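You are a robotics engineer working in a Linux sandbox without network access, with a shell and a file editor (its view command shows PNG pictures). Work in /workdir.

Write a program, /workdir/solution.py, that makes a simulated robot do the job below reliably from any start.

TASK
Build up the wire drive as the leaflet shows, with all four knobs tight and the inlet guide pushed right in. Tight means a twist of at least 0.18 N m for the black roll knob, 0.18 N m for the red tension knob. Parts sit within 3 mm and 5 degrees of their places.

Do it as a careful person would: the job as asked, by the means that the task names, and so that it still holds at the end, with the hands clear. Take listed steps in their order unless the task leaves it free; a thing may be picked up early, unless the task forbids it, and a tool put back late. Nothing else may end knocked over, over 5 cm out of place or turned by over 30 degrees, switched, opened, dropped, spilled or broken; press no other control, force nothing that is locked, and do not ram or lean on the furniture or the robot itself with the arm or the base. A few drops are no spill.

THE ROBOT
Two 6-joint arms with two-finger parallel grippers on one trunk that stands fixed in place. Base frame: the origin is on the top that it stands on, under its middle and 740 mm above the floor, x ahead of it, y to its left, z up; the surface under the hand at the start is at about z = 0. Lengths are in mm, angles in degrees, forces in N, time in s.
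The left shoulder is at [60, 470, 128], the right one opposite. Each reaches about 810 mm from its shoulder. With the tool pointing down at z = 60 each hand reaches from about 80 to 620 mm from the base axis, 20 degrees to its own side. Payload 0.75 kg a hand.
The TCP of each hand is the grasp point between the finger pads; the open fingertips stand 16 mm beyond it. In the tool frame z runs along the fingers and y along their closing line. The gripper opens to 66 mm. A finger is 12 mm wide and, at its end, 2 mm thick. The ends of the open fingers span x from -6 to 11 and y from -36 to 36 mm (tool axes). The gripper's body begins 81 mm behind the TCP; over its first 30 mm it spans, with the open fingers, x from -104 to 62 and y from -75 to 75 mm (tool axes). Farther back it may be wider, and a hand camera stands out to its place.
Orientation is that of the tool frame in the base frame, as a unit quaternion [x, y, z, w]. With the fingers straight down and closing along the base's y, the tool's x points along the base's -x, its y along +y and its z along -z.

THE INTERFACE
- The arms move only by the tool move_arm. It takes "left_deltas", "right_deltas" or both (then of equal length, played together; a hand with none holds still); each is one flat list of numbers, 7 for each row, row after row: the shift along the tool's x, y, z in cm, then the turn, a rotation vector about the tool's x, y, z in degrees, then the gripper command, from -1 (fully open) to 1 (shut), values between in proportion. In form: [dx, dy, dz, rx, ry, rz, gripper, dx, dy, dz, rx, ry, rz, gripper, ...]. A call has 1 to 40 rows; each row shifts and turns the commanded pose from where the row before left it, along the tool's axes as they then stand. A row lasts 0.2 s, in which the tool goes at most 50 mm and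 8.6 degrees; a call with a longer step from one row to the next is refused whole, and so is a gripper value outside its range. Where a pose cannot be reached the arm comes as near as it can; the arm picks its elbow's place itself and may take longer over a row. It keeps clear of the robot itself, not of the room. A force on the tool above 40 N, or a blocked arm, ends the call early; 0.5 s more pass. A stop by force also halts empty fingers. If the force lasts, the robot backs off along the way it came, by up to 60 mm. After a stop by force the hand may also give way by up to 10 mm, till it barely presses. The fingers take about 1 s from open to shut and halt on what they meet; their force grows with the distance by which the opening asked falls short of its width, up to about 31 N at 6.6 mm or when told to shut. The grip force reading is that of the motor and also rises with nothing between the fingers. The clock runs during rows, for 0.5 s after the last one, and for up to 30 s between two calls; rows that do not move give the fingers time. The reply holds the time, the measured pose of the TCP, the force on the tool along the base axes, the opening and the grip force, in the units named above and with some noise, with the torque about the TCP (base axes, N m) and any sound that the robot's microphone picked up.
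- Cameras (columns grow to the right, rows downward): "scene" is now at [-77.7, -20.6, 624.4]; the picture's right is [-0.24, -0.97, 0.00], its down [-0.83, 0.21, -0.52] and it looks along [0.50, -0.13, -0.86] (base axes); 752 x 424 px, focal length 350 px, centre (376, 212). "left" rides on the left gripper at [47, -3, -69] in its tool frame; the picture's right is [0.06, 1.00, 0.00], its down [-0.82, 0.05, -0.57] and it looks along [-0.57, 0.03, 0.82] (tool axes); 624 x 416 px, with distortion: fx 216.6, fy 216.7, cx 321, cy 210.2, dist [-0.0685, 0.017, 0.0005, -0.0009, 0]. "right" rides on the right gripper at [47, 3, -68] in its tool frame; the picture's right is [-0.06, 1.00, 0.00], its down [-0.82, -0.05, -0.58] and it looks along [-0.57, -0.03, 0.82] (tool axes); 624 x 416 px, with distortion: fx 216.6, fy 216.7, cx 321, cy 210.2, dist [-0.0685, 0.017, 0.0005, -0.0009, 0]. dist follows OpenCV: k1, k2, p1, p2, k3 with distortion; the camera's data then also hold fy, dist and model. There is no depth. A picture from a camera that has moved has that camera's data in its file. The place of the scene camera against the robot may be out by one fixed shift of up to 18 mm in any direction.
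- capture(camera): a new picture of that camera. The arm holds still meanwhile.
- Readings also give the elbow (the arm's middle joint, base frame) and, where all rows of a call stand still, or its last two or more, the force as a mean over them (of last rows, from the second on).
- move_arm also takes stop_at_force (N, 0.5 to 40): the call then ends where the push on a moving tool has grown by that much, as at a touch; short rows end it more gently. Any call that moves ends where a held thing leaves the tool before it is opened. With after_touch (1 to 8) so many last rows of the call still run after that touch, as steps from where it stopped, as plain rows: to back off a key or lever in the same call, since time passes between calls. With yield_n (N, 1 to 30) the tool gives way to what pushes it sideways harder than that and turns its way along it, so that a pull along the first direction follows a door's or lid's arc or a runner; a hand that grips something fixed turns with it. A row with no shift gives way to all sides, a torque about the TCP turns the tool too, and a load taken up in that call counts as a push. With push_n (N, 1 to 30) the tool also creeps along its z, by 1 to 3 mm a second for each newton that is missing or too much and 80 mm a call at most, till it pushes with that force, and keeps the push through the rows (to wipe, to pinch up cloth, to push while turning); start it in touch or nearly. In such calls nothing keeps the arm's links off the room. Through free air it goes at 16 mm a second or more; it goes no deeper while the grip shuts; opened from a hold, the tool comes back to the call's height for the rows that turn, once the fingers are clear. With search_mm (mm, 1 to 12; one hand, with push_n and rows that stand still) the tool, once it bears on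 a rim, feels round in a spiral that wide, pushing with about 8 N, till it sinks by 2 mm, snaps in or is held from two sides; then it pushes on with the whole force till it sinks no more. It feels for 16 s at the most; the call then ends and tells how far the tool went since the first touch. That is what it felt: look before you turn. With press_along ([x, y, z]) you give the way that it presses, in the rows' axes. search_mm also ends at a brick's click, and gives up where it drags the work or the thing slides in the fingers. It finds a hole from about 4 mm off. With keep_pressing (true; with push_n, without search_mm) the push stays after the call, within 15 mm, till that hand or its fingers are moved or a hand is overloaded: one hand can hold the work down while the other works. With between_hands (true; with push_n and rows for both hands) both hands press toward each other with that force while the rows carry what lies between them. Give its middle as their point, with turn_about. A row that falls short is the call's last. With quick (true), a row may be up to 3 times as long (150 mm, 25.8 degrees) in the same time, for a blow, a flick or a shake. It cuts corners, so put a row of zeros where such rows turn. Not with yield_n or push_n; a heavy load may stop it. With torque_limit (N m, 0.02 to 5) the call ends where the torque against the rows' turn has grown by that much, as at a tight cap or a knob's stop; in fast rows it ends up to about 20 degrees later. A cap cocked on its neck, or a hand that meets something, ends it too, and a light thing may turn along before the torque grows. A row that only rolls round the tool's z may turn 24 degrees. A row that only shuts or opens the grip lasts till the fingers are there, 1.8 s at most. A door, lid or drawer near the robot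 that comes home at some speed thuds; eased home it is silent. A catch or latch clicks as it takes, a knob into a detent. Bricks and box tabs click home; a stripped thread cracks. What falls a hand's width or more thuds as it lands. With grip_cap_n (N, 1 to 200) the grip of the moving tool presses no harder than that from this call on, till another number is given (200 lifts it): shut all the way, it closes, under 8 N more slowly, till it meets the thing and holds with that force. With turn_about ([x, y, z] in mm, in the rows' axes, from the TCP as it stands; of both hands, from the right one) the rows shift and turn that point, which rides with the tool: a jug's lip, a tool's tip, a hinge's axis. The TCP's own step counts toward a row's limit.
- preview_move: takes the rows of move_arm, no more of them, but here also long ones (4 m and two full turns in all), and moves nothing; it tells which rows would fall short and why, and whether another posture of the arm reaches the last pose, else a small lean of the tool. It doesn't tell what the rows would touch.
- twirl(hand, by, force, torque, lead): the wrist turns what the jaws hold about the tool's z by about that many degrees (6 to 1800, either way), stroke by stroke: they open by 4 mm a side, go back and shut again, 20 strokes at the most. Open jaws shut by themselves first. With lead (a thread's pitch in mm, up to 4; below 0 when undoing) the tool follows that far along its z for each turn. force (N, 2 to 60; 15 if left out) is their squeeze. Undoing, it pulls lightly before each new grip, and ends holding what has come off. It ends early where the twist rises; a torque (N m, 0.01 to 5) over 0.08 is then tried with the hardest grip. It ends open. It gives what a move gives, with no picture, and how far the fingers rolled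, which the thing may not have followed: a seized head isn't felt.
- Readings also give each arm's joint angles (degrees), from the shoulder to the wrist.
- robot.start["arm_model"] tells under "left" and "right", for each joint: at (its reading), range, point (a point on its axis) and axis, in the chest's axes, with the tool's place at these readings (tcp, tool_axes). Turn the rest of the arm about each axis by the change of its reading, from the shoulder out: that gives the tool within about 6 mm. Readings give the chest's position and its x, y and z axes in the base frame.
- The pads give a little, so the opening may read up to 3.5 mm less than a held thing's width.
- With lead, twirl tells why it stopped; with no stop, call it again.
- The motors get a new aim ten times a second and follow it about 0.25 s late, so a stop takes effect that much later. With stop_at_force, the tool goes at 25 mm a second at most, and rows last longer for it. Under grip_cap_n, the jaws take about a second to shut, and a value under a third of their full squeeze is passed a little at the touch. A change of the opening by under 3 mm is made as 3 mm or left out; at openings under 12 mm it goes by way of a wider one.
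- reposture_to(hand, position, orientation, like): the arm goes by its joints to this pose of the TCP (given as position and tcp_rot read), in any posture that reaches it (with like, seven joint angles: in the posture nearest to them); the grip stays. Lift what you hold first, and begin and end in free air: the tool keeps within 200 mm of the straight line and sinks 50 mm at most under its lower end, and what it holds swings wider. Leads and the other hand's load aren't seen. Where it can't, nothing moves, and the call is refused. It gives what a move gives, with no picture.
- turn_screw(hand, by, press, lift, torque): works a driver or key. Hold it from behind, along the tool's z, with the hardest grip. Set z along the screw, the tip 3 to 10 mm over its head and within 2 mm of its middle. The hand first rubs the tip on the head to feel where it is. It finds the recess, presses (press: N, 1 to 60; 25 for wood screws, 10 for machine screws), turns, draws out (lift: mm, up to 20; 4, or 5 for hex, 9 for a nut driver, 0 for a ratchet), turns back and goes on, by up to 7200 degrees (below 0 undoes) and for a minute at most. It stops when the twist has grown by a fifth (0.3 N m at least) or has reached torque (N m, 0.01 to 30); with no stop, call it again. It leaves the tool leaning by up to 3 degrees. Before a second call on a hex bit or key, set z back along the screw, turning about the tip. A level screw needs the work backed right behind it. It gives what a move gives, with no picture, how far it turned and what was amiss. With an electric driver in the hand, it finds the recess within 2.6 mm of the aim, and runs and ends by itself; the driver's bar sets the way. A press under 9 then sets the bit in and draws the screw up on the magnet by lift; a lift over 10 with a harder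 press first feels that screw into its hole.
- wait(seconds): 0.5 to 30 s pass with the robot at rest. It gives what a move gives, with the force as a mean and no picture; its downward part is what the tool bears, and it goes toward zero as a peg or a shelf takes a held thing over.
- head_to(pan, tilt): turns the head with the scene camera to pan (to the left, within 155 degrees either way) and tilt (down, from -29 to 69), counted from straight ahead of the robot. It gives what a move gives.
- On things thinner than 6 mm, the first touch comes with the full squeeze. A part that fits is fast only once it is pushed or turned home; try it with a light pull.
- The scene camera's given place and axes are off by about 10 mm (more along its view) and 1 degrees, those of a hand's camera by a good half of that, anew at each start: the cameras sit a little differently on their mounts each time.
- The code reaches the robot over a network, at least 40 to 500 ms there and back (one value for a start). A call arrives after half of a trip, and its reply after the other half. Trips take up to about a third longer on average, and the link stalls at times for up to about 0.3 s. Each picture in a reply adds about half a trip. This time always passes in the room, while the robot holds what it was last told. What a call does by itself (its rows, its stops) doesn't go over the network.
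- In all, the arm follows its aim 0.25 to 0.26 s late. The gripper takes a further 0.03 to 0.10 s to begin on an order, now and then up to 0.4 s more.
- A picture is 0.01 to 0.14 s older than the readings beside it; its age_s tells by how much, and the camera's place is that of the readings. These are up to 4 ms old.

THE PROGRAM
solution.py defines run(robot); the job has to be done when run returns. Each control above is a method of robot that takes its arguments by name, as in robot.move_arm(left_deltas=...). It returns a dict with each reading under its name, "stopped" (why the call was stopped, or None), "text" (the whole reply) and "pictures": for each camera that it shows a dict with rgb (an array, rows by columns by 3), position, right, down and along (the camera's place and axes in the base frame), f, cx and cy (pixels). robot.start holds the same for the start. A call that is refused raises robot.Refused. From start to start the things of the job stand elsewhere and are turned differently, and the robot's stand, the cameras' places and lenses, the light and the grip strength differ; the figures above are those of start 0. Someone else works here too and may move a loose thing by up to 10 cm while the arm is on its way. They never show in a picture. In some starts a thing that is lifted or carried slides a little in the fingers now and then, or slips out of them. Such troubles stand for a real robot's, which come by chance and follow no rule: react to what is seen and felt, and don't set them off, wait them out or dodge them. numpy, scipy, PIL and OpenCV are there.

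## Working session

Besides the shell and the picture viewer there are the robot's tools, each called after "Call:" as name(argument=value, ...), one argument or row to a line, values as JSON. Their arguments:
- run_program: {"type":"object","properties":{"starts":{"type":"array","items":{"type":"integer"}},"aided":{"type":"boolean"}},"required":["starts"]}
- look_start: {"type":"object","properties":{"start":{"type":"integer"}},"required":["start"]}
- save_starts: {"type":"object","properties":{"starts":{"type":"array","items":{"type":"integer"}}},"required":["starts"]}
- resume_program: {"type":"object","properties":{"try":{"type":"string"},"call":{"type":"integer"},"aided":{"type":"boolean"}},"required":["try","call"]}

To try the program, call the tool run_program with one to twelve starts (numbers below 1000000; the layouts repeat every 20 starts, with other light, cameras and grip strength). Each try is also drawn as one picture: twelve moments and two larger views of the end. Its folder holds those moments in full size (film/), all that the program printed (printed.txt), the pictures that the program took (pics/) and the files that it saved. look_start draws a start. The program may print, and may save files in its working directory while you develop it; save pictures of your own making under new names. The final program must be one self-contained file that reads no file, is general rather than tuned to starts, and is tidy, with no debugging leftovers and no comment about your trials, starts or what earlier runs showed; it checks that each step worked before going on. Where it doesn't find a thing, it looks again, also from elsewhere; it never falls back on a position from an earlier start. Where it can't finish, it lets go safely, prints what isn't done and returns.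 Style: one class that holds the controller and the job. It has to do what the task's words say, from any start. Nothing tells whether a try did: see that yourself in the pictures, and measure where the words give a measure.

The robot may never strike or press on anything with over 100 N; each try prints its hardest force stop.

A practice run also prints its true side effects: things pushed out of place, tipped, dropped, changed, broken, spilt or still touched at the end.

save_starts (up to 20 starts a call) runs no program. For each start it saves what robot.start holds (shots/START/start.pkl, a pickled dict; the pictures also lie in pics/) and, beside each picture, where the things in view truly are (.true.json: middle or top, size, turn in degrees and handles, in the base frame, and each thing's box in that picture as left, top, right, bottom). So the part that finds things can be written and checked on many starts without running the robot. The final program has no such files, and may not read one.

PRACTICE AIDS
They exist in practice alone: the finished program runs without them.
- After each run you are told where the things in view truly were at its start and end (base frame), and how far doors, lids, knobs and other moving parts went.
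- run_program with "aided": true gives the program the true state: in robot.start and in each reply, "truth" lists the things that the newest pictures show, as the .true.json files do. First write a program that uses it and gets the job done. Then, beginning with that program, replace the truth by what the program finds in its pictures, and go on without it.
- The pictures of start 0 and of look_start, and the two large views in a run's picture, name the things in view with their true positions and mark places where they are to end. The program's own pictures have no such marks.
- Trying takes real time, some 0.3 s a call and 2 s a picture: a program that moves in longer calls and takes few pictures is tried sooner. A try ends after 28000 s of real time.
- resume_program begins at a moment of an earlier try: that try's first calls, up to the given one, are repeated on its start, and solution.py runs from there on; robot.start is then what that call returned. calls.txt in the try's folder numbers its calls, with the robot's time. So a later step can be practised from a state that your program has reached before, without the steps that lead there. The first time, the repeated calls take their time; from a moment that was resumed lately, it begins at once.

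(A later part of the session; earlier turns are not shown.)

```bash
sed -n 480,830p /workdir/solution.py
```

```text
def project(view, points):
    """Pixels of points given in the camera's frame."""
    depth = np.maximum(points[..., 2], 1)
    x, y = np.clip(points[..., 0] / depth, -2.2, 2.2), np.clip(points[..., 1] / depth, -2.2, 2.2)
    k1, k2, p1, p2, _ = view.get('dist', np.zeros(5))
    r = x * x + y * y
    bulge = 1 + k1 * r + k2 * r * r
    u = x * bulge + 2 * p1 * x * y + p2 * (r + 2 * x * x)
    v = y * bulge + p1 * (r + 2 * y * y) + 2 * p2 * x * y
    return np.stack([view['f'] * u + view['cx'], view.get('fy', view['f']) * v + view['cy']], -1)


def lookup(image, pixels, outside=0):
    """The image's values at the nearest pixels."""
    u, v = np.round(pixels[..., 0]).astype(int), np.round(pixels[..., 1]).astype(int)
    inside = (u >= 3) & (u < image.shape[1] - 3) & (v >= 3) & (v < image.shape[0] - 3)
    values = image[v * inside, u * inside]
    values[~inside] = outside
    return values


def finger_mask(view, mount, width):
    """True where the fingers may fill the picture of their hand's camera."""
    mask = np.zeros(view['rgb'].shape[:2], np.uint8)
    corners = np.array(FINGER_OUTLINE) + [0, width / 2, 0]
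    outline = np.linspace(corners, np.roll(corners, -1, 0), 6, axis=1).reshape(-1, 3)
    for sign in (1, -1):
        pixels = project(view, apply(inv(mount), outline * [1, sign, 1]))
        cv2.fillPoly(mask, [np.round(pixels).astype(np.int32)], 1)
    return cv2.dilate(mask, cv2.getStructuringElement(cv2.MORPH_ELLIPSE, (7, 7))) > 0


def finger_edges(width):
    rows = [marks_along(a, b, out, out, step=1.5, trim=0) for a, b, out in FINGER_EDGES]
    rows = np.vstack(rows)[:, :10]
    rows[:, 1] += width / 2
    rows[:, 9] = 1
    return np.vstack([rows, rows * [1, -1, 1, 1, -1, 1, 1, -1, 1, 1]])


def edge_channels(rgb):
    image = cv2.GaussianBlur(rgb.astype(np.float32), (0, 0), 0.6)
    r, g, b = image.transpose(2, 0, 1)
    return np.dstack([image.mean(2), 1.5 * (r - b), 1.5 * (g - (r + b) / 2)])


def visible_edges(view, shape, pose, screens=()):
    """The shape's edges that the view can show; pose takes the shape to the camera's frame."""
    eye = inv(pose)[:3, 3]
    rows = np.vstack([solid_edges(solid, eye) for solid in shape])
    points = apply(pose, rows[:, :3])
    rows = rows[(points[:, 2] > 20) & lookup(view['free'], project(view, points))]
    for solid in shape:
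        rows = rows[ray_entry(solid, eye, rows[:, :3], -solid['slack']) >= 1]
    for solid in screens:
        rows = rows[ray_entry(solid, eye, rows[:, :3], 1.5) >= 1]
    return rows


def find_edges(image, pixels, normals, reach, falling):
    """Offsets along the normals to the best edge within reach, and its strength (0 for none)."""
    steps = np.arange(-reach - 1.5, reach + 1.6, 0.5)
    profile = 0
    for aside in (-1, 0, 1):
        start = pixels + aside * normals[:, ::-1] * [-1, 1]
        grid = (start[:, None] + normals[:, None] * steps[:, None]).astype(np.float32)
        samples = cv2.remap(image, grid, None, cv2.INTER_CUBIC, borderMode=cv2.BORDER_REPLICATE)
        profile = profile + samples.reshape(len(pixels), len(steps), -1) / 3
    slope = (profile[:, :-3] - profile[:, 3:]) / 1.5
    slope = np.maximum(slope[..., 0], 0) if falling else np.linalg.norm(slope, axis=2)
    places = steps[2:-3] + 0.25
    left, middle, right = slope[:, :-2], slope[:, 1:-1], slope[:, 2:]
    peak = (middle > left) & (middle >= right) & (middle > 4)
    score = peak * middle ** 0.7 * np.exp(-0.5 * (places / (0.6 * reach)) ** 2)
    best = np.arange(len(pixels)), score.argmax(1)
    fine = 0.25 * (left - right)[best] / np.minimum((left - 2 * middle + right)[best], -1e-6)
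    return (places[best[1]] + fine) * peak[best], middle[best] * peak[best]


def fit_edges(view, edges_at, prior, covariance, coarse=(), fine=(4, 2.5, 2, 2), likeness=None, start=None):
    """Moves a shape from its prior pose (camera frame) till its edges lie on those of the picture.

    The coarse passes look for the outline only, where the likeness image falls. Returns the pose, its
    covariance and the share of the edges that the picture bears out.
    """
    pose = prior if start is None else start
    stiffness = np.linalg.inv(covariance)
    information, share = stiffness, 0.0
    for number, reach in enumerate((*coarse, *fine)):
        rough = number < len(coarse)
        rows = edges_at(pose)
        if rough:
            rows = rows[rows[:, 6:9].any(1)]
        if len(rows) < 8:
            return prior, covariance, 0.0
        points = rows[:, :3]
        pixels = project(view, apply(pose, points))
        along = unit(project(view, apply(pose, points + 0.1 * rows[:, 3:6])) - pixels)
        normals = along[:, ::-1] * [-1, 1]
        outward = project(view, apply(pose, points + 0.1 * rows[:, 6:9])) - pixels
        normals[(normals * outward).sum(1) < 0] *= -1
        offsets, strength = find_edges(likeness if rough else view['edges'], pixels, normals, reach, rough)
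        found = pixels + normals * offsets[:, None]
        for step in range(5):
            errors = [((project(view, apply(pose @ twist(d), points)) - found) * normals).sum(1)
                      for d in np.eye(7, 6, -1) * 0.01]
            error, slopes = errors[0], (np.array(errors[1:]) - errors[0]).T / 0.01
            scale = max(0.6, 0.5 * reach / (step + 1))
            weights = rows[:, 9] * np.minimum(strength / 12, 1) / (1.5 * scale * (1 + (error / scale) ** 2)) ** 2
            information = slopes.T @ (slopes * weights[:, None]) + stiffness
            pull = slopes.T @ (weights * error) + stiffness @ untwist(inv(prior) @ pose)
            pose = pose @ twist(-np.linalg.solve(information, pull))
        share = np.average((strength > 0) & (abs(error) < 0.8), weights=rows[:, 9])
    return pose, np.linalg.inv(information), share


# Warmth, greenness and lightness of each material against the table's wood: the means, then the spreads.
# Walls look warmer and darker than tops, because the table lights them.
MATERIALS = {'wood': (0, 0, -0.1, 0.1, 0.035, 0.5), 'white': (-0.47, -0.04, 0.52, 0.14, 0.06, 0.2),
             'light': (-0.5, -0.03, 0.12, 0.14, 0.06, 0.3), 'steel': (-0.48, -0.04, -0.12, 0.15, 0.06, 0.42),
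             'black': (-0.42, -0.04, -1.05, 0.17, 0.06, 0.28), 'blue': (-1.4, -0.1, -0.45, 0.29, 0.08, 0.45),
             'red': (0.78, -0.55, -0.5, 0.3, 0.13, 0.4), 'brass': (0.2, 0.14, -0.3, 0.17, 0.055, 0.45)}
MATERIALS.update({name + ' wall': np.add(values, (0.16, 0.02, -0.3, 0.02, 0, 0.04))
                  for name, values in MATERIALS.items() if name != 'wood'})


def tones(rgb):
    r, g, b = np.log(cv2.GaussianBlur(rgb.astype(np.float32), (0, 0), 0.7) + 6).transpose(2, 0, 1)
    return np.dstack([r - b, g - (r + b) / 2, (r + g + b) / 3])


def level_grid(step, height=0):
    """Points of a level plane over the table, in rows along y."""
    return np.mgrid[-60:760:step, -570:570:step, height:height + 1].transpose(1, 2, 3, 0)[:, :, 0]


def seen_at(view, image, points):
    return lookup(image, project(view, apply(inv(view['pose']), points)))


def wood_tone(view):
    """The colour of the table in this picture."""
    points = level_grid(6)[25:90, 40:-40]
    seen = seen_at(view, tones(view['rgb']), points)[seen_at(view, view['free'], points)]
    return np.median(seen[abs(seen[:, 0] - np.percentile(seen[:, 0], 75)) < 0.15], axis=0)


def odds(tone, material):
    return np.exp(-0.5 * np.square((tone - np.float32(material[:3])) / np.float32(material[3:])).sum(2))


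def likenesses(rgb, wood):
    """For each material, an image (0 to 1) of how much more each pixel is like it than like the wood."""
    tone = (tones(rgb) - wood).astype(np.float32)
    fits = {name: odds(tone, material) for name, material in MATERIALS.items()}
    return {name: fit / (fit + (name != 'wood') * fits['wood'] + 0.05) for name, fit in fits.items()}


def find_patch(view, material, height, inner, outer):
    """The pose of a level rectangle of that material with wood round it, and how well it matches."""
    grid = level_grid(2, height)
    votes = seen_at(view, (view['like'][material] - view['like']['wood']) * view['free'], grid)
    votes = cv2.copyMakeBorder(votes, *[120] * 4, cv2.BORDER_CONSTANT)
    best = np.eye(4), 0.0
    for yaw in range(-30, 31, 2):
        pattern = np.zeros((241, 241), np.float32)
        for (x0, x1, y), value in ((outer, -1), (inner, 1)):
            corners = apply(turn('z', yaw), [(x0, -y, 0), (x1, -y, 0), (x1, y, 0), (x0, y, 0)])
            cv2.fillPoly(pattern, [np.round(120 + corners[:, 1::-1] / 2).astype(np.int32)], value)
        _, score, _, (j, i) = cv2.minMaxLoc(cv2.matchTemplate(votes, pattern, cv2.TM_CCORR) / abs(pattern).sum())
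        if score > best[1]:
            best = shift(*grid[i, j, :2]) @ turn('z', yaw), score
    return best


def find_drive(view):
    return find_patch(view, 'steel', 50, (-65, 70, 100), (-85, 90, 120))


def find_leaflet(view):
    return find_patch(view, 'white wall', 0, (0, 30, 215), (-25, 20, 235))


def find_wall(view):
    """A solid that fills the room beyond the table's far edge."""
    grid = level_grid(4)
    edge = grid[seen_at(view, view['like']['wood'], grid).mean(1) > 0.25, 0, 0].max(initial=500)
    return box((0, 200), (-900, 900), (0, 900), 'white', at=shift(edge - 15), step=500)


def ranges(view, shape):
    """For each solid, grown a little, a quarter-size image of its depth before the camera (inf where it is not)."""
    rows, columns = view['free'].shape
    pixels = np.mgrid[1.5:columns:4, 1.5:rows:4].T
    matrix = np.array([[view['f'], 0, view['cx']], [0, view.get('fy', view['f']), view['cy']], [0, 0, 1]])
    rays = cv2.undistortPoints(pixels.reshape(-1, 1, 2), matrix, np.array(view.get('dist', np.zeros(5)), float))
    points = apply(view['pose'], np.c_[rays[:, 0], np.ones(len(rays))])
    return np.array([ray_entry(solid, view['pose'][:3, 3], points, 3).reshape(pixels.shape[:2]) for solid in shape])


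def covered(view, shape):
    """True where the shape lies in the picture, with a little to spare."""
    return cv2.resize(np.float32(ranges(view, shape).min(0) < 1000), view['free'].shape[::-1]) > 0.3


def template(shape, eye):
    """Points on the shape as the eye sees it, by material; those listed as wood lie just round it."""
    corners = hull(shape)
    centre = (corners.min(0) + corners.max(0)) / 2
    size = np.linalg.norm(corners - centre, axis=1).max() + 8
    aims = centre + np.mgrid[-1:1:30j, -1:1:30j].reshape(2, -1).T @ np.linalg.svd([centre - eye])[2][1:] * size
    depths = np.array([[ray_entry(solid, eye, aims, grow) for solid in shape] for grow in (0, 1.5, 6)])
    inner, near, outer = depths.min(1)
    points = eye + (aims - eye) * np.minimum(np.where(np.isinf(inner), outer, inner), 9)[:, None]
    groups = [('wood', np.isfinite(outer) & np.isinf(near))]
    for solid, depth in zip(shape, depths[0]):
        hit = np.isfinite(depth) & (depth == inner)
        for x, y, radius in solid['holes']:
            hit &= np.hypot(*(apply(inv(solid['at']), points)[:, :2] - (x, y)).T) > radius + 1
        top = gap_to([solid], points + 3 * UP) > 1.5
        groups += [(solid['colour'], hit & top), (solid['colour'] + ' wall', hit & ~top)]
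    return [(material, points[chosen]) for material, chosen in groups if chosen.any()]


def match(view, shape, moves):
    """How well (0 to 1) the colours bear out the shape after each of those shifts."""
    back = inv(view['pose'])
    found, seen, counts = np.zeros((3, 2, len(moves)))
    for material, points in template(shape, view['pose'][:3, 3]):
        pixels = project(view, apply(back, points + moves[:, None]))
        clear, ring = lookup(view['clear'], pixels), int(material == 'wood')
        found[ring] += (lookup(view['like'][material], pixels) * clear).sum(1)
        seen[ring] += clear.sum(1)
        counts[ring] += len(points)
    return np.prod((found + 0.6 * (counts - seen)) / np.maximum(counts, 1), axis=0) * (seen[0] > 0.45 * counts[0])


def match_markings(view, pose):
    """How far the picture bears out (above 0) or belies the markings that the centre guide turns to the camera."""
    pose = inv(view['pose']) @ pose
    points, (normals, asides) = apply(pose, MARKINGS[:, 0]), (MARKINGS[:, 1:] @ pose[:3, :3].T).swapaxes(0, 1)
    pixels = project(view, points[:, None] + asides[:, None] * np.linspace(-1, 1, 13)[:, None])
    blue = np.log(cv2.remap(np.float32(view['rgb'][..., 2]), np.float32(pixels), None, cv2.INTER_LINEAR) + 6)
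    dip = blue[:, [0, -1]].mean(1) - blue[:, 3:-3].min(1)
    shown = np.maximum(-(normals * unit(points)).sum(1) - 0.3, 0) * lookup(view['free'], pixels).all(1)
    return shown @ np.clip(dip / 0.08 - 1, -1, 2)


def read_markings(view, kind, pose):
    """Of the centre guide's ways to lie that look alike, the kind and pose that its markings bear out best."""
    ways = next(ways for ways in LOOK_ALIKES if kind in dict(ways))
    ways = [(other, pose @ turn('z', angle - dict(ways)[kind])) for other, angle in ways]
    scores = [match_markings(view, at @ SHAPES[other][0]['at']) + 0.3 * (other == UPRIGHT[other]) for other, at in ways]
    return ways[np.argmax(scores)]


def best_match(view, kind, pose, reach, turns):
    """The pose near the given one, shifted along the table and turned, that best matches the colours."""
    score = 0.0
    for size, angles in ((reach, turns), (4.5, (0, -10, 10)), (1.5, (0, -4, 4))):
        moves = np.mgrid[-1:1:7j, -1:1:7j, 0:1].reshape(3, -1).T * size
        centre = shift(*hull(placed(SHAPES[kind], pose)).mean(0))
        poses = [centre @ turn('z', angle) @ inv(centre) @ pose for angle in angles[:len(turns)]]
        scores = np.array([match(view, placed(SHAPES[kind], p), moves) for p in poses])
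        i, j = np.unravel_index(scores.argmax(), scores.shape)
        pose, score = shift(*moves[j]) @ poses[i], scores[i, j]
        if score < 0.25:
            break
    return pose, score


def find_parts(view, kinds, least):
    """The kind, pose and score (above the least) of each part of those kinds on the table in this picture."""
    found, eye = [], view['pose'][:3, 3]
    for kind in kinds:
        corners = hull(SHAPES[kind])
        centre = corners.mean(0)
        grid = level_grid(3, centre[2])
        like = sum(view['like'][colour] for colour in {solid['colour'] for solid in SHAPES[kind]})
        like = seen_at(view, np.minimum(like, 1) * view['clear'], grid)
        size = np.sqrt(np.prod(np.ptp(corners, axis=0)[:2])) / 3
        blobs = cv2.GaussianBlur(like, (0, 0), 0.3 * size) - cv2.GaussianBlur(like, (0, 0), 0.9 * size)
        peaks = (blobs == cv2.dilate(blobs, np.ones((9, 9)))) & (blobs > 0.18)
        for x, y, _ in grid[peaks & (np.linalg.norm(grid - eye, axis=2) < 2.5 * eye[2])]:
            for first in range(0, PERIOD[kind] or 1, 180):
                turns = range(first, min(first + 180, PERIOD[kind]), 20) or [0]
                found.append((kind, *best_match(view, kind, shift(x - centre[0], y - centre[1]), 12, turns)))
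    return [part for part in found if part[2] > least]


def stray_votes(view, kind, built, points):
    """For each point, how far the picture speaks for (1) or against (-1) a stray part of that kind being there."""
    colours = {solid['colour'] for name in SHAPES if UPRIGHT[name] == kind for solid in SHAPES[name]} - {'light'}
    depths = ranges(view, built)
    behind, tone = np.where(depths.min(0) < 1000, depths.argmin(0), -1), tones(view['rgb']) - view['wood']
    plate = np.median(tone[1::4, 1::4][(behind == 0) & view['free'][1::4, 1::4]], axis=0)
    own = sum(odds(tone, MATERIALS[colour + side]) for colour in colours for side in ('', ' wall'))
    ground = odds(tone, (*plate - [0, 0, 0.1], 0.15, 0.06, 0.4)) + odds(tone, MATERIALS['wood']) + 0.05
    alike = np.isin(behind, [n for n, solid in enumerate(built) if solid['colour'] in colours])
    seen = apply(inv(view['pose']), points)
    pixels = project(view, seen)
    telling = seen[:, 2] < lookup(np.where(alike, 0, depths.min(0)), (pixels - 1.5) / 4)
    return lookup((own - ground) / (own + ground) * view['free'], pixels) * telling


def find_stray(views, kind, built):
    """Points that fill a part which lies anyhow on the drive, from pictures placed in the drive's frame."""
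    grid = np.moveaxis(np.mgrid[-75:95:3, -115:116:3, 52:120:3], 0, -1)
    points = grid.reshape(-1, 3)
    votes = np.array([stray_votes(view, kind, built, points) for view in views])
    filled = (np.minimum(votes, 1.5 * votes).sum(0) > 1.5) & (gap_to(built, points) > 1.5)
    lumps, _ = ndimage.label(ndimage.binary_opening(filled.reshape(grid.shape[:3])))
    return grid[lumps == 1 + np.bincount(lumps.ravel(), minlength=2)[1:].argmax()]
# ---------------------------------------------------------------- the controller and the job

TOUR_VIEWS = [(0, 75, 260), (45, 60, 220), (90, 45, 220), (90, 70, 190), (135, 60, 200), (180, 75, 200), (0, 50, 200),
              (-45, 70, 200), (60, 30, 230), (30, 40, 220), (100, 30, 200), (65, 50, 190), (15, 30, 230), (70, 20, 280)]
SURVEY_VIEWS = [(400, 330, 0), (430, 120, 40), (430, 0, 110), (220, 60, 70), (130, 200, 130)]
HEAD_POSES = [(0, 60), (20, 55), (-20, 55), (0, 69)]
STROKE = (-160, 165)  # The wrist's angles at the two ends of a turn of a knob.
THREAD_PITCH = 1.25
TIGHT, TWIST_DOUBT = 0.18, 0.09  # N m: the twist asked for, and how far its reading may be out.


class WireDriveBuilder:
    def __init__(self, robot):
        self.robot = robot
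        self.now = robot.start
        self.opening = {hand: 66.0 for hand in SIDE}
        self.lag = {hand: np.zeros(6) for hand in SIDE}
        # The drive's x, y, z and yaw; then for each arm six joint offsets and its camera's mounting error.
        self.state = np.zeros(28)
        self.doubt = spread(30, 30, 1, 4, *[1.5, 1.5, 1.5, 3, 3, 3, 8, 8, 8, 0.7, 0.7, 0.7] * 2)
        self.wood, self.scene_error = {}, np.eye(4)
        self.steps, self.scenery, self.fitted, self.loose = list(STEPS), [], [], []
        self.held = dict.fromkeys(SIDE)
        self.troubled = set()  # The kinds that have had a setback, so that a part of them may have fallen over.
        self.tried = []  # The poses of the tools in which the present step has been tried.
        self.bumps = []  # The goals on the way to which a hand has met something.

    # ------------------------------------------------------------ what the robot knows of itself

    def arm_errors(self, hand, state=None):
        state = self.state if state is None else state
        return state[4:16] if hand == 'left' else state[16:]

    def drive(self, state=None):
        state = self.state if state is None else state
        return shift(*state[:3]) @ turn('z', state[3])
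```

```bash
sed -n 830,1180p /workdir/solution.py
```

```text
    def mount(self, hand, state=None):
        return CAMERA_MOUNT[hand] @ twist(self.arm_errors(hand, state)[6:])

    def angles(self, hand):
        """The joint angles as read; the tool's pose gives them more finely than the list of joints."""
        pose = shift(*self.now[hand + '_position'])
        pose[:3, :3] = Rotation.from_quat(self.now[hand + '_tcp_rot']).as_matrix()
        q = joints(hand, pose)
        return np.delete(self.now[hand + '_joint angles'], 2) if q is None else q

    def pose_at(self, hand, q, state=None):
        return forward(hand, q + self.arm_errors(hand, state)[:6])

    def tool(self, hand, state=None):
        return self.pose_at(hand, self.angles(hand), state)

    def camera(self, hand, state=None):
        return self.tool(hand, state) @ self.mount(hand, state)

    def width(self, hand):
        return self.now[hand + '_width']

    def solve(self, hand, pose, margin=2):
        """The joint readings at which the tool truly has that pose; None if it is out of reach."""
        q = joints(hand, pose)
        if q is None:
            return None
        q = q - self.arm_errors(hand)[:6]
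        inside = (q > JOINT_LOW + margin).all() and (q < JOINT_HIGH - margin).all()
        return q if inside and q[2] > ELBOW_BEND + 4 * margin else None

    def reach(self, hand, pose, margin):
        """The joint readings for a pose that has to be in reach."""
        q = self.solve(hand, pose, margin)
        if q is None:
            raise RuntimeError('a pose is out of reach of the %s arm' % hand)
        return q

    # ------------------------------------------------------------ moving

    def rows(self, hand, path, hold=0):
        """The rows that take the joints along the path, each joint led by as much as its friction."""
        q, lag = self.angles(hand), self.lag[hand]
        moving = np.ptp([q, *path], axis=0) > 0.03
        grip = float(1 - self.opening[hand] / 33)
        aim, rows = motor_aim(hand, q, lag), []
        for following in path:
            lag = np.where(moving, -np.sign(following - q), lag)
            q, before, aim = following, aim, motor_aim(hand, following, lag)
            rows.append([*map(float, np.round(untwist(inv(before) @ aim), 4) / [10, 10, 10, 1, 1, 1]), grip])
        return rows + [[0.0] * 6 + [grip]] * hold, lag

    def follow(self, hand, path, hold=1, **options):
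        """Runs the path; returns whether it ran to its end."""
        rows, self.lag[hand] = self.rows(hand, path, hold)
        for first in range(0, len(rows), 40):
            self.now = self.robot.move_arm(**{hand + '_deltas': sum(rows[first:first + 40], [])}, **options)
            if self.now['stopped']:
                return False
        return True

    def path(self, hand, goal, step, start=None):
        """Joint readings on a straight way to the goal, easing in and out, with at most step mm a row."""
        q0, q1 = self.angles(hand) if start is None else start, self.reach(hand, goal, 0.5)
        origin = self.pose_at(hand, q0)
        count = int(1.3 * max(apart(origin, goal), 6 * abs(q1 - q0).max(), 5 * askew(origin, goal)) / step) + 1
        pace = np.minimum(np.minimum(np.arange(count) + 1, np.arange(count, 0, -1)), 3)
        path = []
        for share in np.cumsum(pace) / pace.sum():
            blend = q0 + (q1 - q0) * share
            pose = self.pose_at(hand, blend)
            pose[:3, 3] = origin[:3, 3] + (goal - origin)[:3, 3] * share
            if apart(origin, goal) < 130:
                pose[:3, :3] = self.lean_between(origin, goal, pose, share)
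            q = self.solve(hand, pose, 0.5)
            path.append(blend if q is None or abs(q - blend).max() > 40 else q)
        return path

    @staticmethod
    def lean_between(origin, goal, pose, share):
        """The pose's axes, leant so that its z lies that share of the way between the origin's and the goal's."""
        wanted = unit(origin[:3, 2] + (goal - origin)[:3, 2] * share)
        return cv2.Rodrigues(np.cross(pose[:3, 2], wanted))[0] @ pose[:3, :3]

    def move(self, hand, goal, step=25, **options):
        return self.follow(hand, self.path(hand, goal, step), **options)

    def settle(self, hand, goal, within, tries):
        """Corrects the tool's place till it is that near the goal sideways, unless something bars the way."""
        for attempt in range(tries):
            miss = self.tool(hand)[:3, 3] - goal[:3, 3]
            if np.hypot(*miss[:2]) < within and abs(miss[2]) < 3 * within:
                break
            short = shift(*miss * 0.4 * (attempt > 1))  # Full corrections can set the arm swinging to and fro.
            if np.linalg.norm(self.now[hand + '_wrist_force']) > 20 or not self.move(hand, short @ goal, 10):
                break

    def relax(self, hand):
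        """Takes the push off the tool, by making the place where it stands its command."""
        self.lag[hand] = np.zeros(6)
        aim = motor_aim(hand, self.angles(hand), self.lag[hand])
        try:
            self.now = self.robot.reposture_to(hand=hand, position=aim[:3, 3].tolist(),
                                               orientation=Rotation.from_matrix(aim[:3, :3]).as_quat().tolist(),
                                               like=list(self.now[hand + '_joint angles']))
        except self.robot.Refused:
            self.follow(hand, [], hold=5, yield_n=1)

    def set_jaws(self, hand, opening, hold=0, **options):
        self.opening[hand] = float(np.clip(opening, 0, 66))
        self.follow(hand, [], hold=1 + hold, **options)

    def roll(self, hand):
        return SIDE[hand] * self.angles(hand)[5]

    def rolling(self, hand, angles):
        """The path on which the wrist alone turns to those angles, clockwise as the tool looks."""
        return [np.r_[self.angles(hand)[:5], SIDE[hand] * angle] for angle in angles]

    def roll_to(self, hand, angle, step=23, **options):
        count = int(abs(angle - self.roll(hand)) / step) + 1
        return self.follow(hand, self.rolling(hand, np.linspace(self.roll(hand), angle, count + 1)[1:]), **options)

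    def press(self, hand, direction, force, path=(), hold=2, **options):
        """Pushes in that direction (base axes) with that force, while following the path."""
        ahead = self.reach(hand, shift(*3 * direction) @ self.tool(hand), -5)
        along = unit((inv(forward(hand, self.angles(hand))) @ forward(hand, ahead))[:3, 3])
        self.lag[hand] = np.where(abs(ahead - self.angles(hand)) > 0.05, np.sign(self.angles(hand) - ahead),
                                  self.lag[hand])
        return self.follow(hand, list(path), hold, push_n=force, press_along=along.tolist(), **options)

    def robot_allows(self, hand, path):
        """Whether the arm can go that way without meeting the robot itself."""
        rows, _ = self.rows(hand, path[::-1][::len(path) // 24 + 1][::-1])
        return 'every row is in reach' in self.robot.preview_move(**{hand + '_deltas': sum(rows, [])})

    def obstacles(self, *without):
        shapes = [shape_of(part) for part in self.loose if not any(part is other for other in without)]
        return sum(shapes, placed(DRIVE + self.fitted, self.drive()) + self.scenery)

    def room(self, tools, opening, obstacles, load=None):
        """For each pose of the tool, the least distance of the hand and its load from the obstacles."""
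        points, margins = hand_points(opening)
        if load is not None:
            corners = hull(placed(SHAPES[load['kind']], load['grip']))
            points, margins = np.vstack([points, corners]), np.r_[margins, np.zeros(len(corners))]
        points = np.array([apply(tool, points) for tool in tools])
        low, high = points.min((0, 1)) - 30, points.max((0, 1)) + 30
        near = [solid for solid in obstacles
                if np.linalg.norm(np.clip(solid['at'][:3, 3], low, high) - solid['at'][:3, 3]) < solid['size']]
        gaps = gap_to(near, points.reshape(-1, 3)).reshape(len(tools), -1)
        return (np.minimum(gaps, points[..., 2] + 30 * (margins < 5)) - margins).min(1)

    def raised(self, hand, pose, height):
        """The pose lifted to that height, and drawn toward the shoulder as far as the arm's reach needs."""
        back = unit((shoulder(hand) - pose[:3, 3]) * [1, 1, 0])
        for pull in range(0, 200, 4):
            lifted = shift(*back[:2] * pull, max(0, height - pose[2, 3])) @ pose
            if self.solve(hand, lifted, 3) is not None:
                return lifted
        return pose

    def above(self, hand, pose, rise):
        """The pose lifted straight up by that much, or as far as the arm reaches."""
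        lifted = (shift(z=height) @ pose for height in np.arange(rise, 0, -3))
        return next((tool for tool in lifted if self.solve(hand, tool, 1) is not None), pose)

    def way_out(self, hand, pose, obstacles):
        """The pose, shifted aside if something hangs over it, from which the tool can rise straight up."""
        for aside in [0 * UP] + [turn('z', angle)[:3, 0] * far for far in (20, 40) for angle in range(0, 360, 45)]:
            stops = np.array([0 * UP, aside / 2] + [aside + height * UP for height in range(0, 72, 6)])
            room = self.room([shift(*stop) @ pose for stop in stops], self.width(hand), obstacles, self.held[hand])
            needed = np.minimum(10, room[0] + 0.2 * np.linalg.norm(stops, axis=1))
            if min(room - needed) > -2 and self.solve(hand, shift(*aside) @ pose) is not None:
                return shift(*aside) @ pose
        return pose

    def route(self, hand, goal):
        """The lowest way to the goal that keeps clear of the things and of the robot; None if there is none."""
        start, obstacles, routes = self.tool(hand), self.obstacles(), []
        first, last = self.way_out(hand, start, obstacles), self.way_out(hand, goal, obstacles)
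        ways = [[]] * int(apart(start, goal) < 90)
        for places in ([], [(300, 230)], [(330, 100)], [(330, 380)]):
            stops = [first, *[self.facing(hand, [x, -y * SIDE[hand], 0]) for x, y in places], last]
            ways += [[first, *[self.raised(hand, stop, height) for stop in stops], last]
                     for height in (95, 135, 175, 215)]
        for stops in ways:
            path = [self.angles(hand)]
            for stop in [*stops, goal]:
                if stop is goal or abs(untwist(inv(self.pose_at(hand, path[-1])) @ stop)).max() > 3:
                    path += self.path(hand, stop, 28, path[-1])
            tools = [self.pose_at(hand, q) for q in path]
            room = self.room(tools, self.width(hand), obstacles, self.held[hand])
            lack = max(min(14, room[0] + 0.2 * apart(tool, start), room[-1] + 0.2 * apart(tool, goal)) - gap
                       for tool, gap in zip(tools, room))
            if lack < 2 and self.robot_allows(hand, path[1:]):
                return path[1:]
            if lack >= 2 and room.min() > min(5, room[0], room[-1]) - 1.5:
                routes.append((lack, path[1:]))
        return next((path for _, path in sorted(routes, key=lambda route: route[0])
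                     if self.robot_allows(hand, path)), None)

    @staticmethod
    def facing(hand, place):
        """A tool that points down at that place with its wrist at rest."""
        return shift(*place) @ turn('z', np.degrees(np.arctan2(*(place - shoulder(hand))[1::-1]))) @ DOWN

    def travel(self, hand, goal):
        path = self.route(hand, goal)
        if path is None or sum(apart(goal, other) < 50 for other in self.bumps) > 1:
            raise RuntimeError('the %s hand has no clear way' % hand)
        if not self.follow(hand, path, hold=2):
            self.bumps += [goal] * ('force' in self.now['stopped'])
            raise RuntimeError(self.now['stopped'])

    def rest_pose(self, hand):
        return shift(250, -370 * SIDE[hand], 240) @ DOWN

    def park(self, hand):
        if apart(self.tool(hand), self.rest_pose(hand)) > 30:
            path = self.route(hand, self.rest_pose(hand))
            if path is None or not self.follow(hand, path):
                self.move(hand, self.raised(hand, self.tool(hand), 240))
                self.move(hand, self.rest_pose(hand))

    # ------------------------------------------------------------ looking

    def look(self, camera):
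        view = dict(self.robot.capture(camera=camera)['pictures'][camera])
        view['edges'] = edge_channels(view['rgb'])
        if camera in SIDE:
            view['pose'] = self.camera(camera)
            view['free'] = ~finger_mask(view, self.mount(camera), self.width(camera))
        else:
            view['pose'] = shift(*view['position'])
            axes = np.transpose([view['right'], view['down'], view['along']])
            view['pose'][:3, :3] = Rotation.from_matrix(axes).as_matrix()
            view['pose'] = self.scene_error @ view['pose']
            view['free'] = np.ones(view['rgb'].shape[:2], bool)
        if camera not in self.wood:
            self.wood[camera] = wood_tone(view)
        view['wood'], view['like'] = self.wood[camera], likenesses(view['rgb'], self.wood[camera])
        return view

    def linearise(self, predict, state):
        pose = predict(state)
        slopes = [untwist(inv(pose) @ predict(state + d)) / 0.01 for d in np.eye(len(state)) * 0.01]
        return pose, np.transpose(slopes)

    def learn(self, predict, noise, fit):
        """Fits a pose that the state predicts, and corrects the state by it (a Kalman step)."""
        prior, slopes = self.linearise(predict, self.state)
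        expected = slopes @ self.doubt @ slopes.T + noise
        pose, covariance, share = fit(prior, expected)
        if share < 0.6:
            return prior, share
        measured = np.linalg.inv(np.linalg.inv(covariance) - 0.999999 * np.linalg.inv(expected))
        seen = pose @ twist(measured @ np.linalg.solve(expected, untwist(inv(prior) @ pose)))
        state = self.state
        for _ in range(3):
            prior, slopes = self.linearise(predict, state)
            gain = self.doubt @ slopes.T @ np.linalg.inv(slopes @ self.doubt @ slopes.T + noise + measured)
            state = self.state + gain @ (untwist(inv(prior) @ seen) + slopes @ (state - self.state))
        doubt = self.doubt - gain @ slopes @ self.doubt
        self.state, self.doubt = state, (doubt + doubt.T) / 2
        return pose, share

    def see_fingers(self, hand):
        """Finds how the hand's camera sits, from its own fingers in the picture."""
        view = self.look(hand)
        dark = -np.clip(view['edges'][..., 0], 0, 90)
        edges = finger_edges(self.width(hand))

        def fit(prior, expected):
            def edges_at(pose):
                return edges[lookup(np.ones(dark.shape, bool), project(view, apply(pose, edges[:, :3])))]
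            return fit_edges(view, edges_at, prior, expected, (24, 16, 8, 4), (2.5, 2), dark)
        return self.learn(lambda state: inv(self.mount(hand, state)), spread(*[0.15] * 3, *[0.05] * 3), fit)[1]

    def learn_from_drive(self, hand, view, hidden=()):
        """Corrects the state by the drive's edges; returns its pose in the camera's frame, and how well they fit."""
        def fit(prior, expected):
            unsure, start, coarse = np.sqrt(expected.diagonal()[:3].max()), None, ()
            if unsure > 4:
                start, coarse = inv(view['pose']) @ find_drive(view)[0], (25, 15, 8)
            elif unsure > 1:
                coarse = (12, 6)
            first, cool = prior if start is None else start, -view['edges'][..., 1].copy()
            if coarse:
                first = fit_edges(view, lambda pose: visible_edges(view, [PLATE], pose, [*BLOCKS, *hidden]),
                                  prior, expected, coarse, (), cool, first)[0]
            return fit_edges(view, lambda pose: visible_edges(view, DRIVE, pose, hidden),
                             prior, expected, (), (6, 3, 2, 2) if coarse else (4, 2.5, 2), start=first)
        return self.learn(lambda state: inv(self.camera(hand, state)) @ self.drive(state),
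                          spread(0.3, 0.3, 0.4, 0.1, 0.1, 0.1), fit)

    def see_drive(self, hand, view, screens):
        """The drive's pose as this hand sees it from where it stands."""
        hidden = placed(screens, inv(self.drive())) + self.fitted
        pose, share = self.learn_from_drive(hand, view, hidden)
        if share < 0.8:  # An arm's errors change with its posture, so the drive may lie some mm aside.
            fits = [fit_edges(view, lambda at: visible_edges(view, DRIVE, at, hidden), pose,
                              spread(2, 2, 2, 0.3, 0.3, 0.3), start=pose @ shift(*aside))
                    for aside in 3.5 * np.r_[np.eye(3), -np.eye(3)]]
            better, _, more = max(fits, key=lambda fit: fit[2])
            pose = better if more > max(0.6, share + 0.1) else pose
        view['pose'] = self.camera(hand)
        return view['pose'] @ pose

    def visit(self, hand, target, heading, dip, distance):
        """Brings the hand's camera to see the target from that way and distance; returns whether it could."""
        eye = shift(*target) @ turn('z', heading * SIDE[hand]) @ turn('y', dip) @ shift(-distance)
        goal = eye @ turn('y', -69) @ DOWN @ shift(-47, 0, 69)
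        if goal[2, 3] < 125 or self.solve(hand, goal, 4) is None or self.room([goal], 66, self.obstacles())[0] < 20:
            return False
        path = self.route(hand, goal)
        return path is not None and self.follow(hand, path, hold=2)

    def tour(self, hand, first=0):
        """Takes the hand round the drive, and yields its pictures from nine sides."""
        taken = 0
        for heading, dip, distance in np.roll(TOUR_VIEWS, -first, 0):
            aims = [(apply(self.drive(), [0, -0.7 * nearer * SIDE[hand], 55]), heading, dip, distance + 0.4 * nearer)
                    for nearer in (0, 30, 60, 100, 140)]
            if taken < 9 and any(self.visit(hand, *aim) for aim in aims):
                taken += 1
                yield self.look(hand)

    def calibrate(self, hand):
        """Learns the errors of an arm and its camera by looking at the drive from many sides."""
        known = self.state, self.doubt
        for first in (0, 3, 6):
            self.state, self.doubt = known
            for opening in (30, 66):
                self.set_jaws(hand, opening, hold=2)
                self.see_fingers(hand)
            shares = [self.learn_from_drive(hand, view)[1] for view in self.tour(hand, first)]
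            if np.sum(np.array(shares) > 0.6) >= max(3, 0.6 * len(shares)):
                return
        raise RuntimeError('the %s hand does not get a clear sight of the drive' % hand)

    def begin(self):
        """Finds the drive, the leaflet and the parts, and learns how the arms truly stand."""
        for hand in SIDE:
            self.move(hand, self.rest_pose(hand))
        for pan, tilt in HEAD_POSES:
            self.now = self.robot.head_to(pan=pan, tilt=tilt)
            view = self.look('scene')
            drive, score = find_drive(view)
            if score > 0.25:
```

```bash
sed -n 1180,1540p /workdir/solution.py
```

```text
            if score > 0.25:
                break
        else:
            raise RuntimeError('the drive is not in sight')
        self.state[:4] = *drive[:3, 3], yaw_of(drive)
        self.scenery = placed(LEAFLET, find_leaflet(view)[0]) + [find_wall(view)]
        for hand in SIDE:
            self.calibrate(hand)
            self.park(hand)
        self.scene_error = shift(*(self.drive()[:2, 3] - drive[:2, 3] - [3, 0]))
        self.scenery = placed(self.scenery, self.scene_error)
        self.survey()

    # ------------------------------------------------------------ the loose parts

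    def see_standing(self, view, kind, pose, colour, screens):
        """A part on the table as its edges show it near that pose, scored by its colours and edges."""
        leaning = UPRIGHT[kind] not in (kind, 'centre guide') and PERIOD[kind]
        doubt = spread(2, 2, 1.5, 2, 5, 8) if leaning else spread(2, 2, 0.7, 0.3, 0.3, 6 if PERIOD[kind] else 0.01)
        best = pose, 0.0
        for x, y in ((0, 0), (2, 0), (-2, 0), (0, 2), (0, -2)):
            best = max(best, self.see_shape(view, kind, shift(x, y) @ pose, doubt, screens), key=lambda fit: fit[1])
            if best[1] > 0.9 * CLEARNESS[kind] or colour < 0.5:
                break
        pose, clearness = best[0] if leaning else levelled(best[0]), min(1.1, best[1] / CLEARNESS[kind])
        if UPRIGHT[kind] in self.troubled & {'centre guide'} and apart(pose, view['pose']) < 220:
            kind, pose = read_markings(view, kind, pose)
        return dict(kind=kind, pose=pose, clearness=clearness, score=colour * clearness)

    def notice(self, view, wanted=None):
        """Brings the list of loose parts up to date with this picture; the wanted one stays only if it is seen."""
        def credible(part):
            expected = wanted is not None and part['kind'] == wanted['kind'] and overlap(part, wanted)
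            least = 0.28 if UPRIGHT[part['kind']] in lost else 0.42
            plain = part['clearness'] > 0.55 if expected else part['clearness'] > 0.7 and part['score'] > least
            return plain and in_workspace(part) and gap_to(built + self.scenery, middle_of(part))[0] > 5

        def rank(part):
            """From afar the ways in which a part may lie look alike, so the known or upright one is favoured."""
            known = [other['kind'] for other in self.loose if overlap(part, other)] or UPRIGHT.values()
            favoured = eye[2] > 450 and part['kind'] in known
            return part['score'] + 0.12 * favoured + 0.3 * (UPRIGHT[part['kind']] == 'pressure arm')
        built, eye = placed(DRIVE + self.fitted, self.drive()), view['pose'][:3, 3]
        view['clear'] = view['free'] & ~covered(view, built + self.scenery)
        if wanted is not None and all(ray_entry(solid, eye, middle_of(wanted)) > 1 for solid in built):
            view['clear'] |= view['free'] & covered(view, shape_of(wanted))
        needed, lost = {step['kind'] for step in self.steps}, self.missing() & self.troubled
        sought = [kind for kind in SHAPES if kind in needed or UPRIGHT[kind] in needed & self.troubled]
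        sought = [kind for kind in sought if kind not in (UPSIDE_DOWN, ON_END)]
        found, kept = find_parts(view, sought, 0.3 if lost else 0.4), []
        for part in self.loose:
            kind, shown = part['kind'], seen_at(view, view['clear'], hull(shape_of(part))).mean()
            if part is wanted or shown > 0.9 and np.linalg.norm(middle_of(part) - eye) < 1.8 * eye[2]:
                turns = (0, -10, 10) if PERIOD[kind] else (0,)
                matches = [best_match(view, kind, part['pose'] @ turn('z', angle), 9, turns)
                           for angle in ((0, 180) if kind == 'pressure arm' else (0,))]
                found += [(kind, pose, max(colour, 0.5 + colour / 10)) for pose, colour in matches if colour > 0.15]
                if part is wanted or max(colour for _, colour in matches) < 0.25:
                    continue
            kept.append(part)
        seen = list(filter(credible, (self.see_standing(view, *sighting, built) for sighting in found)))
        kept = [part for part in kept if not any(new['kind'] == part['kind'] and overlap(new, part) for new in seen)]
        ranked, self.loose = sorted(kept + seen, key=rank, reverse=True), []
        for part in ranked:
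            if not any(overlap(part, other) for other in self.loose):
                self.loose.append(part)

    def forget(self, part):
        self.loose = [other for other in self.loose if not overlap(part, other)]

    def missing(self):
        """The kinds of which fewer parts are known than are still needed."""
        needed = [step['kind'] for step in self.steps]
        known = [UPRIGHT[part['kind']] for part in self.loose if part['kind'] in needed or part['score'] > 0.5]
        return {kind for kind in needed if known.count(kind) < needed.count(kind)}

    def survey(self, thorough=False):
        """Looks the table over with the head, and then with the hands for as long as parts are missing."""
        for hand in SIDE:
            self.park(hand)
        self.notice(self.look('scene'))
        for hand in SIDE:
            for x, y, heading in SURVEY_VIEWS:
                if (thorough or self.missing()) and self.visit(hand, [x, -y * SIDE[hand], 0], heading, 60, 300):
                    self.notice(self.look(hand))
            self.park(hand)

    def see_shape(self, view, kind, pose, doubt, screens=(), reach=5):
        """Fits a part's edges in the picture; returns its pose and the share of them that was found."""
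        def fit(shape):
            return fit_edges(view, lambda at: visible_edges(view, shape, at, hidden),
                             inv(view['pose']) @ pose, doubt, (), (reach, 3, 2, 2))
        hidden = placed(screens, inv(pose))
        shapes = [SHAPES[kind]] + [ROLLED_INLET] * (kind == 'inlet guide')
        found, _, share = max(map(fit, shapes), key=lambda result: result[2])
        return view['pose'] @ found, share

    def see_loose(self, hand, part):
        """Looks at a part from nearby; returns it as now seen, or None if it is not there."""
        self.notice(self.look(hand), part)
        return next((other for other in self.loose if other['kind'] == part['kind']
                     and np.linalg.norm(middle_of(other) - middle_of(part)) < 25), None)

    def holds(self, hand):
        return self.held[hand] is not None and -5 < self.width(hand) - self.held[hand]['width'] < 3

    def see_held(self, hand, view):
        """Finds how the held part sits in the fingers; returns whether the picture shows it."""
        if not self.holds(hand):
            raise RuntimeError('the part is not in the fingers')
        part, tool = self.held[hand], view['pose'] @ inv(self.mount(hand))
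        kind = part['kind']
        doubt = spread_at(spread(2, 0.5, 1.5, 1, 0.7 if 'knob' in kind else 3, 1.5), part['grip'])
        screens = placed(BLOCKS, self.drive())
        pose, share = self.see_shape(view, kind, tool @ part['grip'], doubt, screens)
        if share < 0.8 * CLEARNESS[kind]:
            fits = [self.see_shape(view, kind, tool @ slide @ part['grip'], doubt, screens) for slide in SLIDES]
            pose, share = max([(pose, share)] + [fit for fit in fits if fit[1] > share + 0.12], key=lambda fit: fit[1])
        if share < 0.6 * CLEARNESS[kind]:
            return False
        part['grip'] = inv(tool) @ pose
        return True

    def outward(self, step):
        """The way out of the step's seat, in the base's axes."""
        return self.drive()[:3, :3] @ step['out']

    def see_seated(self, plan, step):
        """Whether the step's part is seen on its seat; if so, the plan gets the seat and the part's gap from it."""
        kind, out, view = step['kind'], self.outward(step), self.look(plan['hand'])
        drive = self.see_drive(plan['hand'], view, placed(SHAPES[kind], self.drive() @ step['seat']))
        seat, fits = drive @ step['seat'], []
        for gap in np.arange(0, step['depth'], 3.5):
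            play = 0.3 + gap / 10
            doubt = spread(0.3, 0.3, 2.3, play, play, 12 if kind == 'inlet guide' else play)
            fits.append(self.see_shape(view, kind, shift(*out * gap) @ seat,
                                       spread_at(doubt, inv(LYING)) if kind == 'inlet guide' else doubt,
                                       placed(self.fitted + BLOCKS, drive), 4))
        pose, share = max(fits, key=lambda fit: fit[1])
        middle = hull(SHAPES[kind]).mean(0)
        miss = apply(pose, middle) - apply(seat, middle)
        if share < 0.66 * CLEARNESS[kind]:
            return False
        plan['seat'], plan['gap'] = shift(*miss - (miss @ out) * out) @ seat, miss @ out
        return True

    # ------------------------------------------------------------ choosing how to hold a part

    def strain(self, hand, tool):
        """A cost for a pose of the tool that grows near the ends of the arm's range."""
        q = self.solve(hand, tool, 3)
        if q is None:
            return np.inf
        return (max(0, 55 - q[2]) / 15 + max(0, 42 - q[2]) / 4 + max(0, abs(q[5]) - 120) / 30
                + max(0, q[2] - 140) / 4 + max(0, q[0] - 73) / 2 + max(0, 25 - q[4]) / 5)

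    def stances(self, hand, grip, pose, way, obstacles, taking=False):
        """The tool's poses with their costs, cheapest first, in which it can hold a part there and leave that way."""
        found = []
        for angle in range(0, 360, grip['spin']):
            square = pose @ turn('z', angle) @ inv(grip['pose'])
            pivot = shift(*(square @ FINGERTIPS)[:3, 3])
            for skew in grip['skews'] if taking else (0,):
                tool = pivot @ turn('z', skew) @ inv(pivot) @ square
                cost = (self.strain(hand, tool) + self.strain(hand, shift(*way) @ tool)) / 2 + abs(skew) / 3
                cost += sum(apart(tool, other) < 25 and askew(tool, other) < 20 for other in self.tried) ** 2
                found += [(cost, tool)] * int(cost < np.inf)
        if not found:
            return []
        room = np.minimum(*[self.room([shift(*way * share) @ tool for _, tool in found], grip['width'] + 9, obstacles)
                            for share in (0, 0.5)])
        return sorted([(cost + max(0, 6 - gap) / 2, tool) for (cost, tool), gap in zip(found, room) if gap > -0.5],
                      key=lambda stance: stance[0])

    def options(self, kind, pose, way, obstacles, among=None):
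        """The stances of each hand and grip (by its number) that can hold a part there; all of them to take it."""
        keys = [(hand, n) for hand in SIDE for n in range(len(GRIPS[kind]))] if among is None else among
        found = {(hand, n): self.stances(hand, GRIPS[kind][n], pose, way, obstacles, among is None) for hand, n in keys}
        return {key: stances for key, stances in found.items() if stances}

    def seat_options(self, step):
        among = [(hand, n) for hand in SIDE for n, grip in enumerate(GRIPS[step['kind']]) if grip['fits']]
        options = self.options(step['kind'], self.drive() @ step['seat'], self.outward(step) * (step['depth'] + 8),
                               self.obstacles(), among)
        return {key: [(2 * cost, tool) for cost, tool in stances] for key, stances in options.items()}

    def take_options(self, part):
        return self.options(part['kind'], part['pose'], LIFT, self.obstacles(part))

    @staticmethod
    def pairings(part, takes, puts, cost=0.0):
        """A plan for each hand and grip that can both take the part and put it."""
        ways, cost = GRIPS[part['kind']], cost + 10 * max(0, 0.6 - part['score'])
        return [dict(part=part, hand=hand, grip=ways[n], takes=takes[hand, n], puts=puts[hand, n],
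                     cost=cost + ways[n]['cost'] + takes[hand, n][0][0] + puts[hand, n][0][0])
                for hand, n in takes if (hand, n) in puts]

    @staticmethod
    def free_spots(kind, obstacles, near):
        """Poses on the table, the nearest first, at which a part would stand well clear of other things."""
        corners = hull(SHAPES[kind])
        places = np.mgrid[140:480:20, -340:341:20, 10:11].reshape(3, -1).T
        places = places[gap_to(obstacles, places) > np.linalg.norm(np.ptp(corners, axis=0)[:2]) / 2 + 30]
        spots = []
        for place in places[np.argsort(np.linalg.norm(places - near, axis=1))]:
            if all(np.linalg.norm(place - other) > 40 for other in spots):
                spots.append(place)
        return [shift(x, y) @ turn('z', angle) @ shift(*-corners.mean(0)[:2])
                for x, y, _ in spots for angle in range(0, PERIOD[kind] or 1, 45)]

    def detours(self, part, seats, avoid=()):
        """Plans that set the part down at a free place from which it can be brought to its seat."""
        takes, obstacles, plans = self.take_options(part), self.obstacles(part), []
        for spot in self.free_spots(part['kind'], [*obstacles, *avoid], [220, 0, 0]) if takes else ():
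            onward = self.pairings(part, self.options(part['kind'], spot, LIFT, obstacles, seats), seats)
            if onward:
                puts = self.options(part['kind'], spot, LIFT, obstacles, takes)
                plans += self.pairings(part, takes, puts, 5 + min(plan['cost'] for plan in onward))
            if len(plans) > 60:
                break
        return [dict(plan, staging=True) for plan in plans]

    def rightings(self, part):
        """Plans that tip a fallen part toward upright, or first move it to where that can be done."""
        obstacles, puts = self.obstacles(part), {}
        spots = self.free_spots(part['kind'], obstacles, [280, 0, 0])
        spots = [spot for spot in spots if spot[0, 3] > 190 and yaw_of(spot) == 0][:12]
        for hand in SIDE:
            for n, grip in enumerate(GRIPS[part['kind']]):
                stances = [stance for spot in spots * ('tipped' in grip)
                           for stance in self.stances(hand, grip['tipped'], spot, LIFT, obstacles)]
                if stances:
                    puts[hand, n] = sorted(stances, key=lambda stance: stance[0])
        plans = self.pairings(part, self.take_options(part), puts)
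        return [dict(plan, staging=True) for plan in plans] + self.detours(part, puts)

    def clearings(self, part):
        """Plans that move a neighbour out of the way of a part."""
        plans, hemmed = [], len(self.take_options(part))
        for other in self.loose:
            steps = [step for step in self.steps if step['kind'] == other['kind']]
            if other is not part and steps and apart(other['pose'], part['pose']) < 150:
                gain = len(self.options(part['kind'], part['pose'], LIFT, self.obstacles(part, other))) - hemmed
                cost = apart(other['pose'], part['pose']) / 20 + 10 * (gain == 0)
                detours = self.detours(other, self.seat_options(steps[0]), [rod(110, 0, 20, 'wood', part['pose'])])
                plans += [dict(plan, cost=plan['cost'] + cost) for plan in detours]
        return plans

    def allowed(self, hand, stances):
        """The first of the stances that the arm can take without meeting the robot itself."""
        self.park(OTHER[hand])
        for _, tool in stances[:6]:
            path = self.path(hand, self.raised(hand, tool, 150), 120)
            if self.robot_allows(hand, path + self.path(hand, tool, 60, path[-1])):
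                return tool
        return None

    def first_allowed(self, plans):
        for plan in sorted(plans, key=lambda plan: plan['cost'])[:10]:
            plan['take'] = self.allowed(plan['hand'], plan['takes'])
            plan['put'] = None if plan['take'] is None else self.allowed(plan['hand'], plan['puts'])
            if plan['put'] is not None:
                return plan
        return None

    def choose(self, step):
        """The best plan that brings a part to the step's seat, or helps toward that; None if there is none."""
        seats, parts = self.seat_options(step), [part for part in self.loose if part['kind'] == step['kind']][:3]
        fallen = [part for part in self.loose if part['kind'] != step['kind'] == UPRIGHT[part['kind']]][:2]
        direct = [plan for part in parts for plan in self.pairings(part, self.take_options(part), seats)]
        return (self.first_allowed([plan for plan in direct if plan['cost'] < 5])
                or self.first_allowed(direct + [plan for part in parts for plan in self.detours(part, seats)])
                or self.first_allowed([plan for part in fallen for plan in self.rightings(part)])
                or self.first_allowed([plan for part in parts + fallen for plan in self.clearings(part)]))

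    # ------------------------------------------------------------ taking and setting down

    def grasp(self, hand, kind, grip, tool):
        """Lowers the open fingers round a part and shuts them on it."""
        free = True
        if self.tool(hand)[2, 3] > tool[2, 3] + 12:
            self.set_jaws(hand, grip['width'] + 13)
            self.settle(hand, self.above(hand, tool, 28), 1.5, 2)
            free = self.move(hand, self.above(hand, tool, 4), 8, stop_at_force=20)
        if free:
            self.settle(hand, tool, 0.9, 7)
        if not free or apart(tool, self.tool(hand)) > 5.5:
            self.relax(hand)
            self.rise(hand)
            raise RuntimeError('the fingers met something on their way down')
        self.set_jaws(hand, 0, hold=2)
        seen = inv(self.tool(hand)) @ tool @ grip['pose']
        width = max(12, self.width(hand)) if kind == LUMP else grip['width']
        self.held[hand] = dict(kind=kind, width=width, meant=grip, on_seat=False,
                               grip=shift(y=(grip['pose'] - seen)[1, 3]) @ seen)
        if not self.holds(hand):
            raise RuntimeError('the fingers did not get hold of the part')

    def take(self, plan):
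        """Picks the part up; returns False if it no longer lies as the plan has it."""
        hand, grip = plan['hand'], plan['grip']
        self.tried.append(plan['take'])
        self.set_jaws(hand, grip['width'] + 26)
        self.travel(hand, shift(*LIFT) @ plan['take'])
        part = self.see_loose(hand, plan['part'])
        if part is None:
            return False
        stances = self.stances(hand, grip, part['pose'], LIFT, self.obstacles(part), True)
        tools = [tool for _, tool in stances if apart(tool, plan['take']) < 20
                 and askew(tool, plan['take']) < (15 if PERIOD[part['kind']] else 8)]
        if not tools:
            return False
        self.grasp(hand, part['kind'], grip, tools[0])
        self.forget(part)
        self.move(hand, shift(z=20) @ tools[0], 6, hold=2)
        if not plan.get('staging'):
            self.check_grip(hand, self.look(hand))
        return True

    def check_grip(self, hand, view):
        """Makes sure that the held part is seen, and has not slid too far in the fingers to be fitted."""
        if not self.see_held(hand, view):
            raise RuntimeError('it does not show how the part sits in the fingers')
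        part = self.held[hand]
        slid = inv(part['meant']['pose']) @ part['grip']
        aside, lean = (3, 5) if 'knob' in part['kind'] else (12, 16)
        if np.hypot(*slid[:2, 3]) > aside or tilt_of(slid) > lean:
            raise RuntimeError('the part sits badly in the fingers')

    def rise(self, hand):
        self.move(hand, self.raised(hand, self.tool(hand), self.tool(hand)[2, 3] + LIFT[2]), 8, hold=2)

    def let_go(self, hand):
        """Takes the push off the part, opens the fingers a little and lifts them clear."""
        self.relax(hand)
        self.set_jaws(hand, self.width(hand) + 10, hold=2)
        self.held[hand] = None
        self.rise(hand)

    def set_down(self, hand, tool):
        """Puts the held part on the table, with the tool in that pose."""
        self.travel(hand, shift(*LIFT) @ tool)
        part = self.held[hand]
        self.see_held(hand, self.look(hand))
        lowest = hull(placed(SHAPES[part['kind']], tool @ part['grip']))[:, 2].min()
        self.move(hand, shift(z=8 - lowest) @ tool, 8, stop_at_force=20)
        self.move(hand, shift(z=-1 - lowest) @ tool, 2, stop_at_force=15)
        place = self.tool(hand) @ part['grip']
        self.let_go(hand)
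        if tilt_of(place) > 45 or part['kind'] == LUMP:  # The part now lies in a new way.
            return self.notice(self.look(hand))
        self.loose.append(dict(kind=part['kind'], pose=shift(z=-place[2, 3]) @ levelled(place), score=0.9))
        self.see_loose(hand, self.loose[-1])

    def put_aside(self, hand):
        """Sets the held part down at the nearest free place."""
        part, obstacles = self.held[hand], self.obstacles()
        for spot in self.free_spots(part['kind'], obstacles, self.tool(hand)[:3, 3]):
            stances = self.stances(hand, part['meant'], spot, LIFT, obstacles)
            tool = self.allowed(hand, [stance for stance in stances if stance[0] < 1.5])
            if tool is not None:
```

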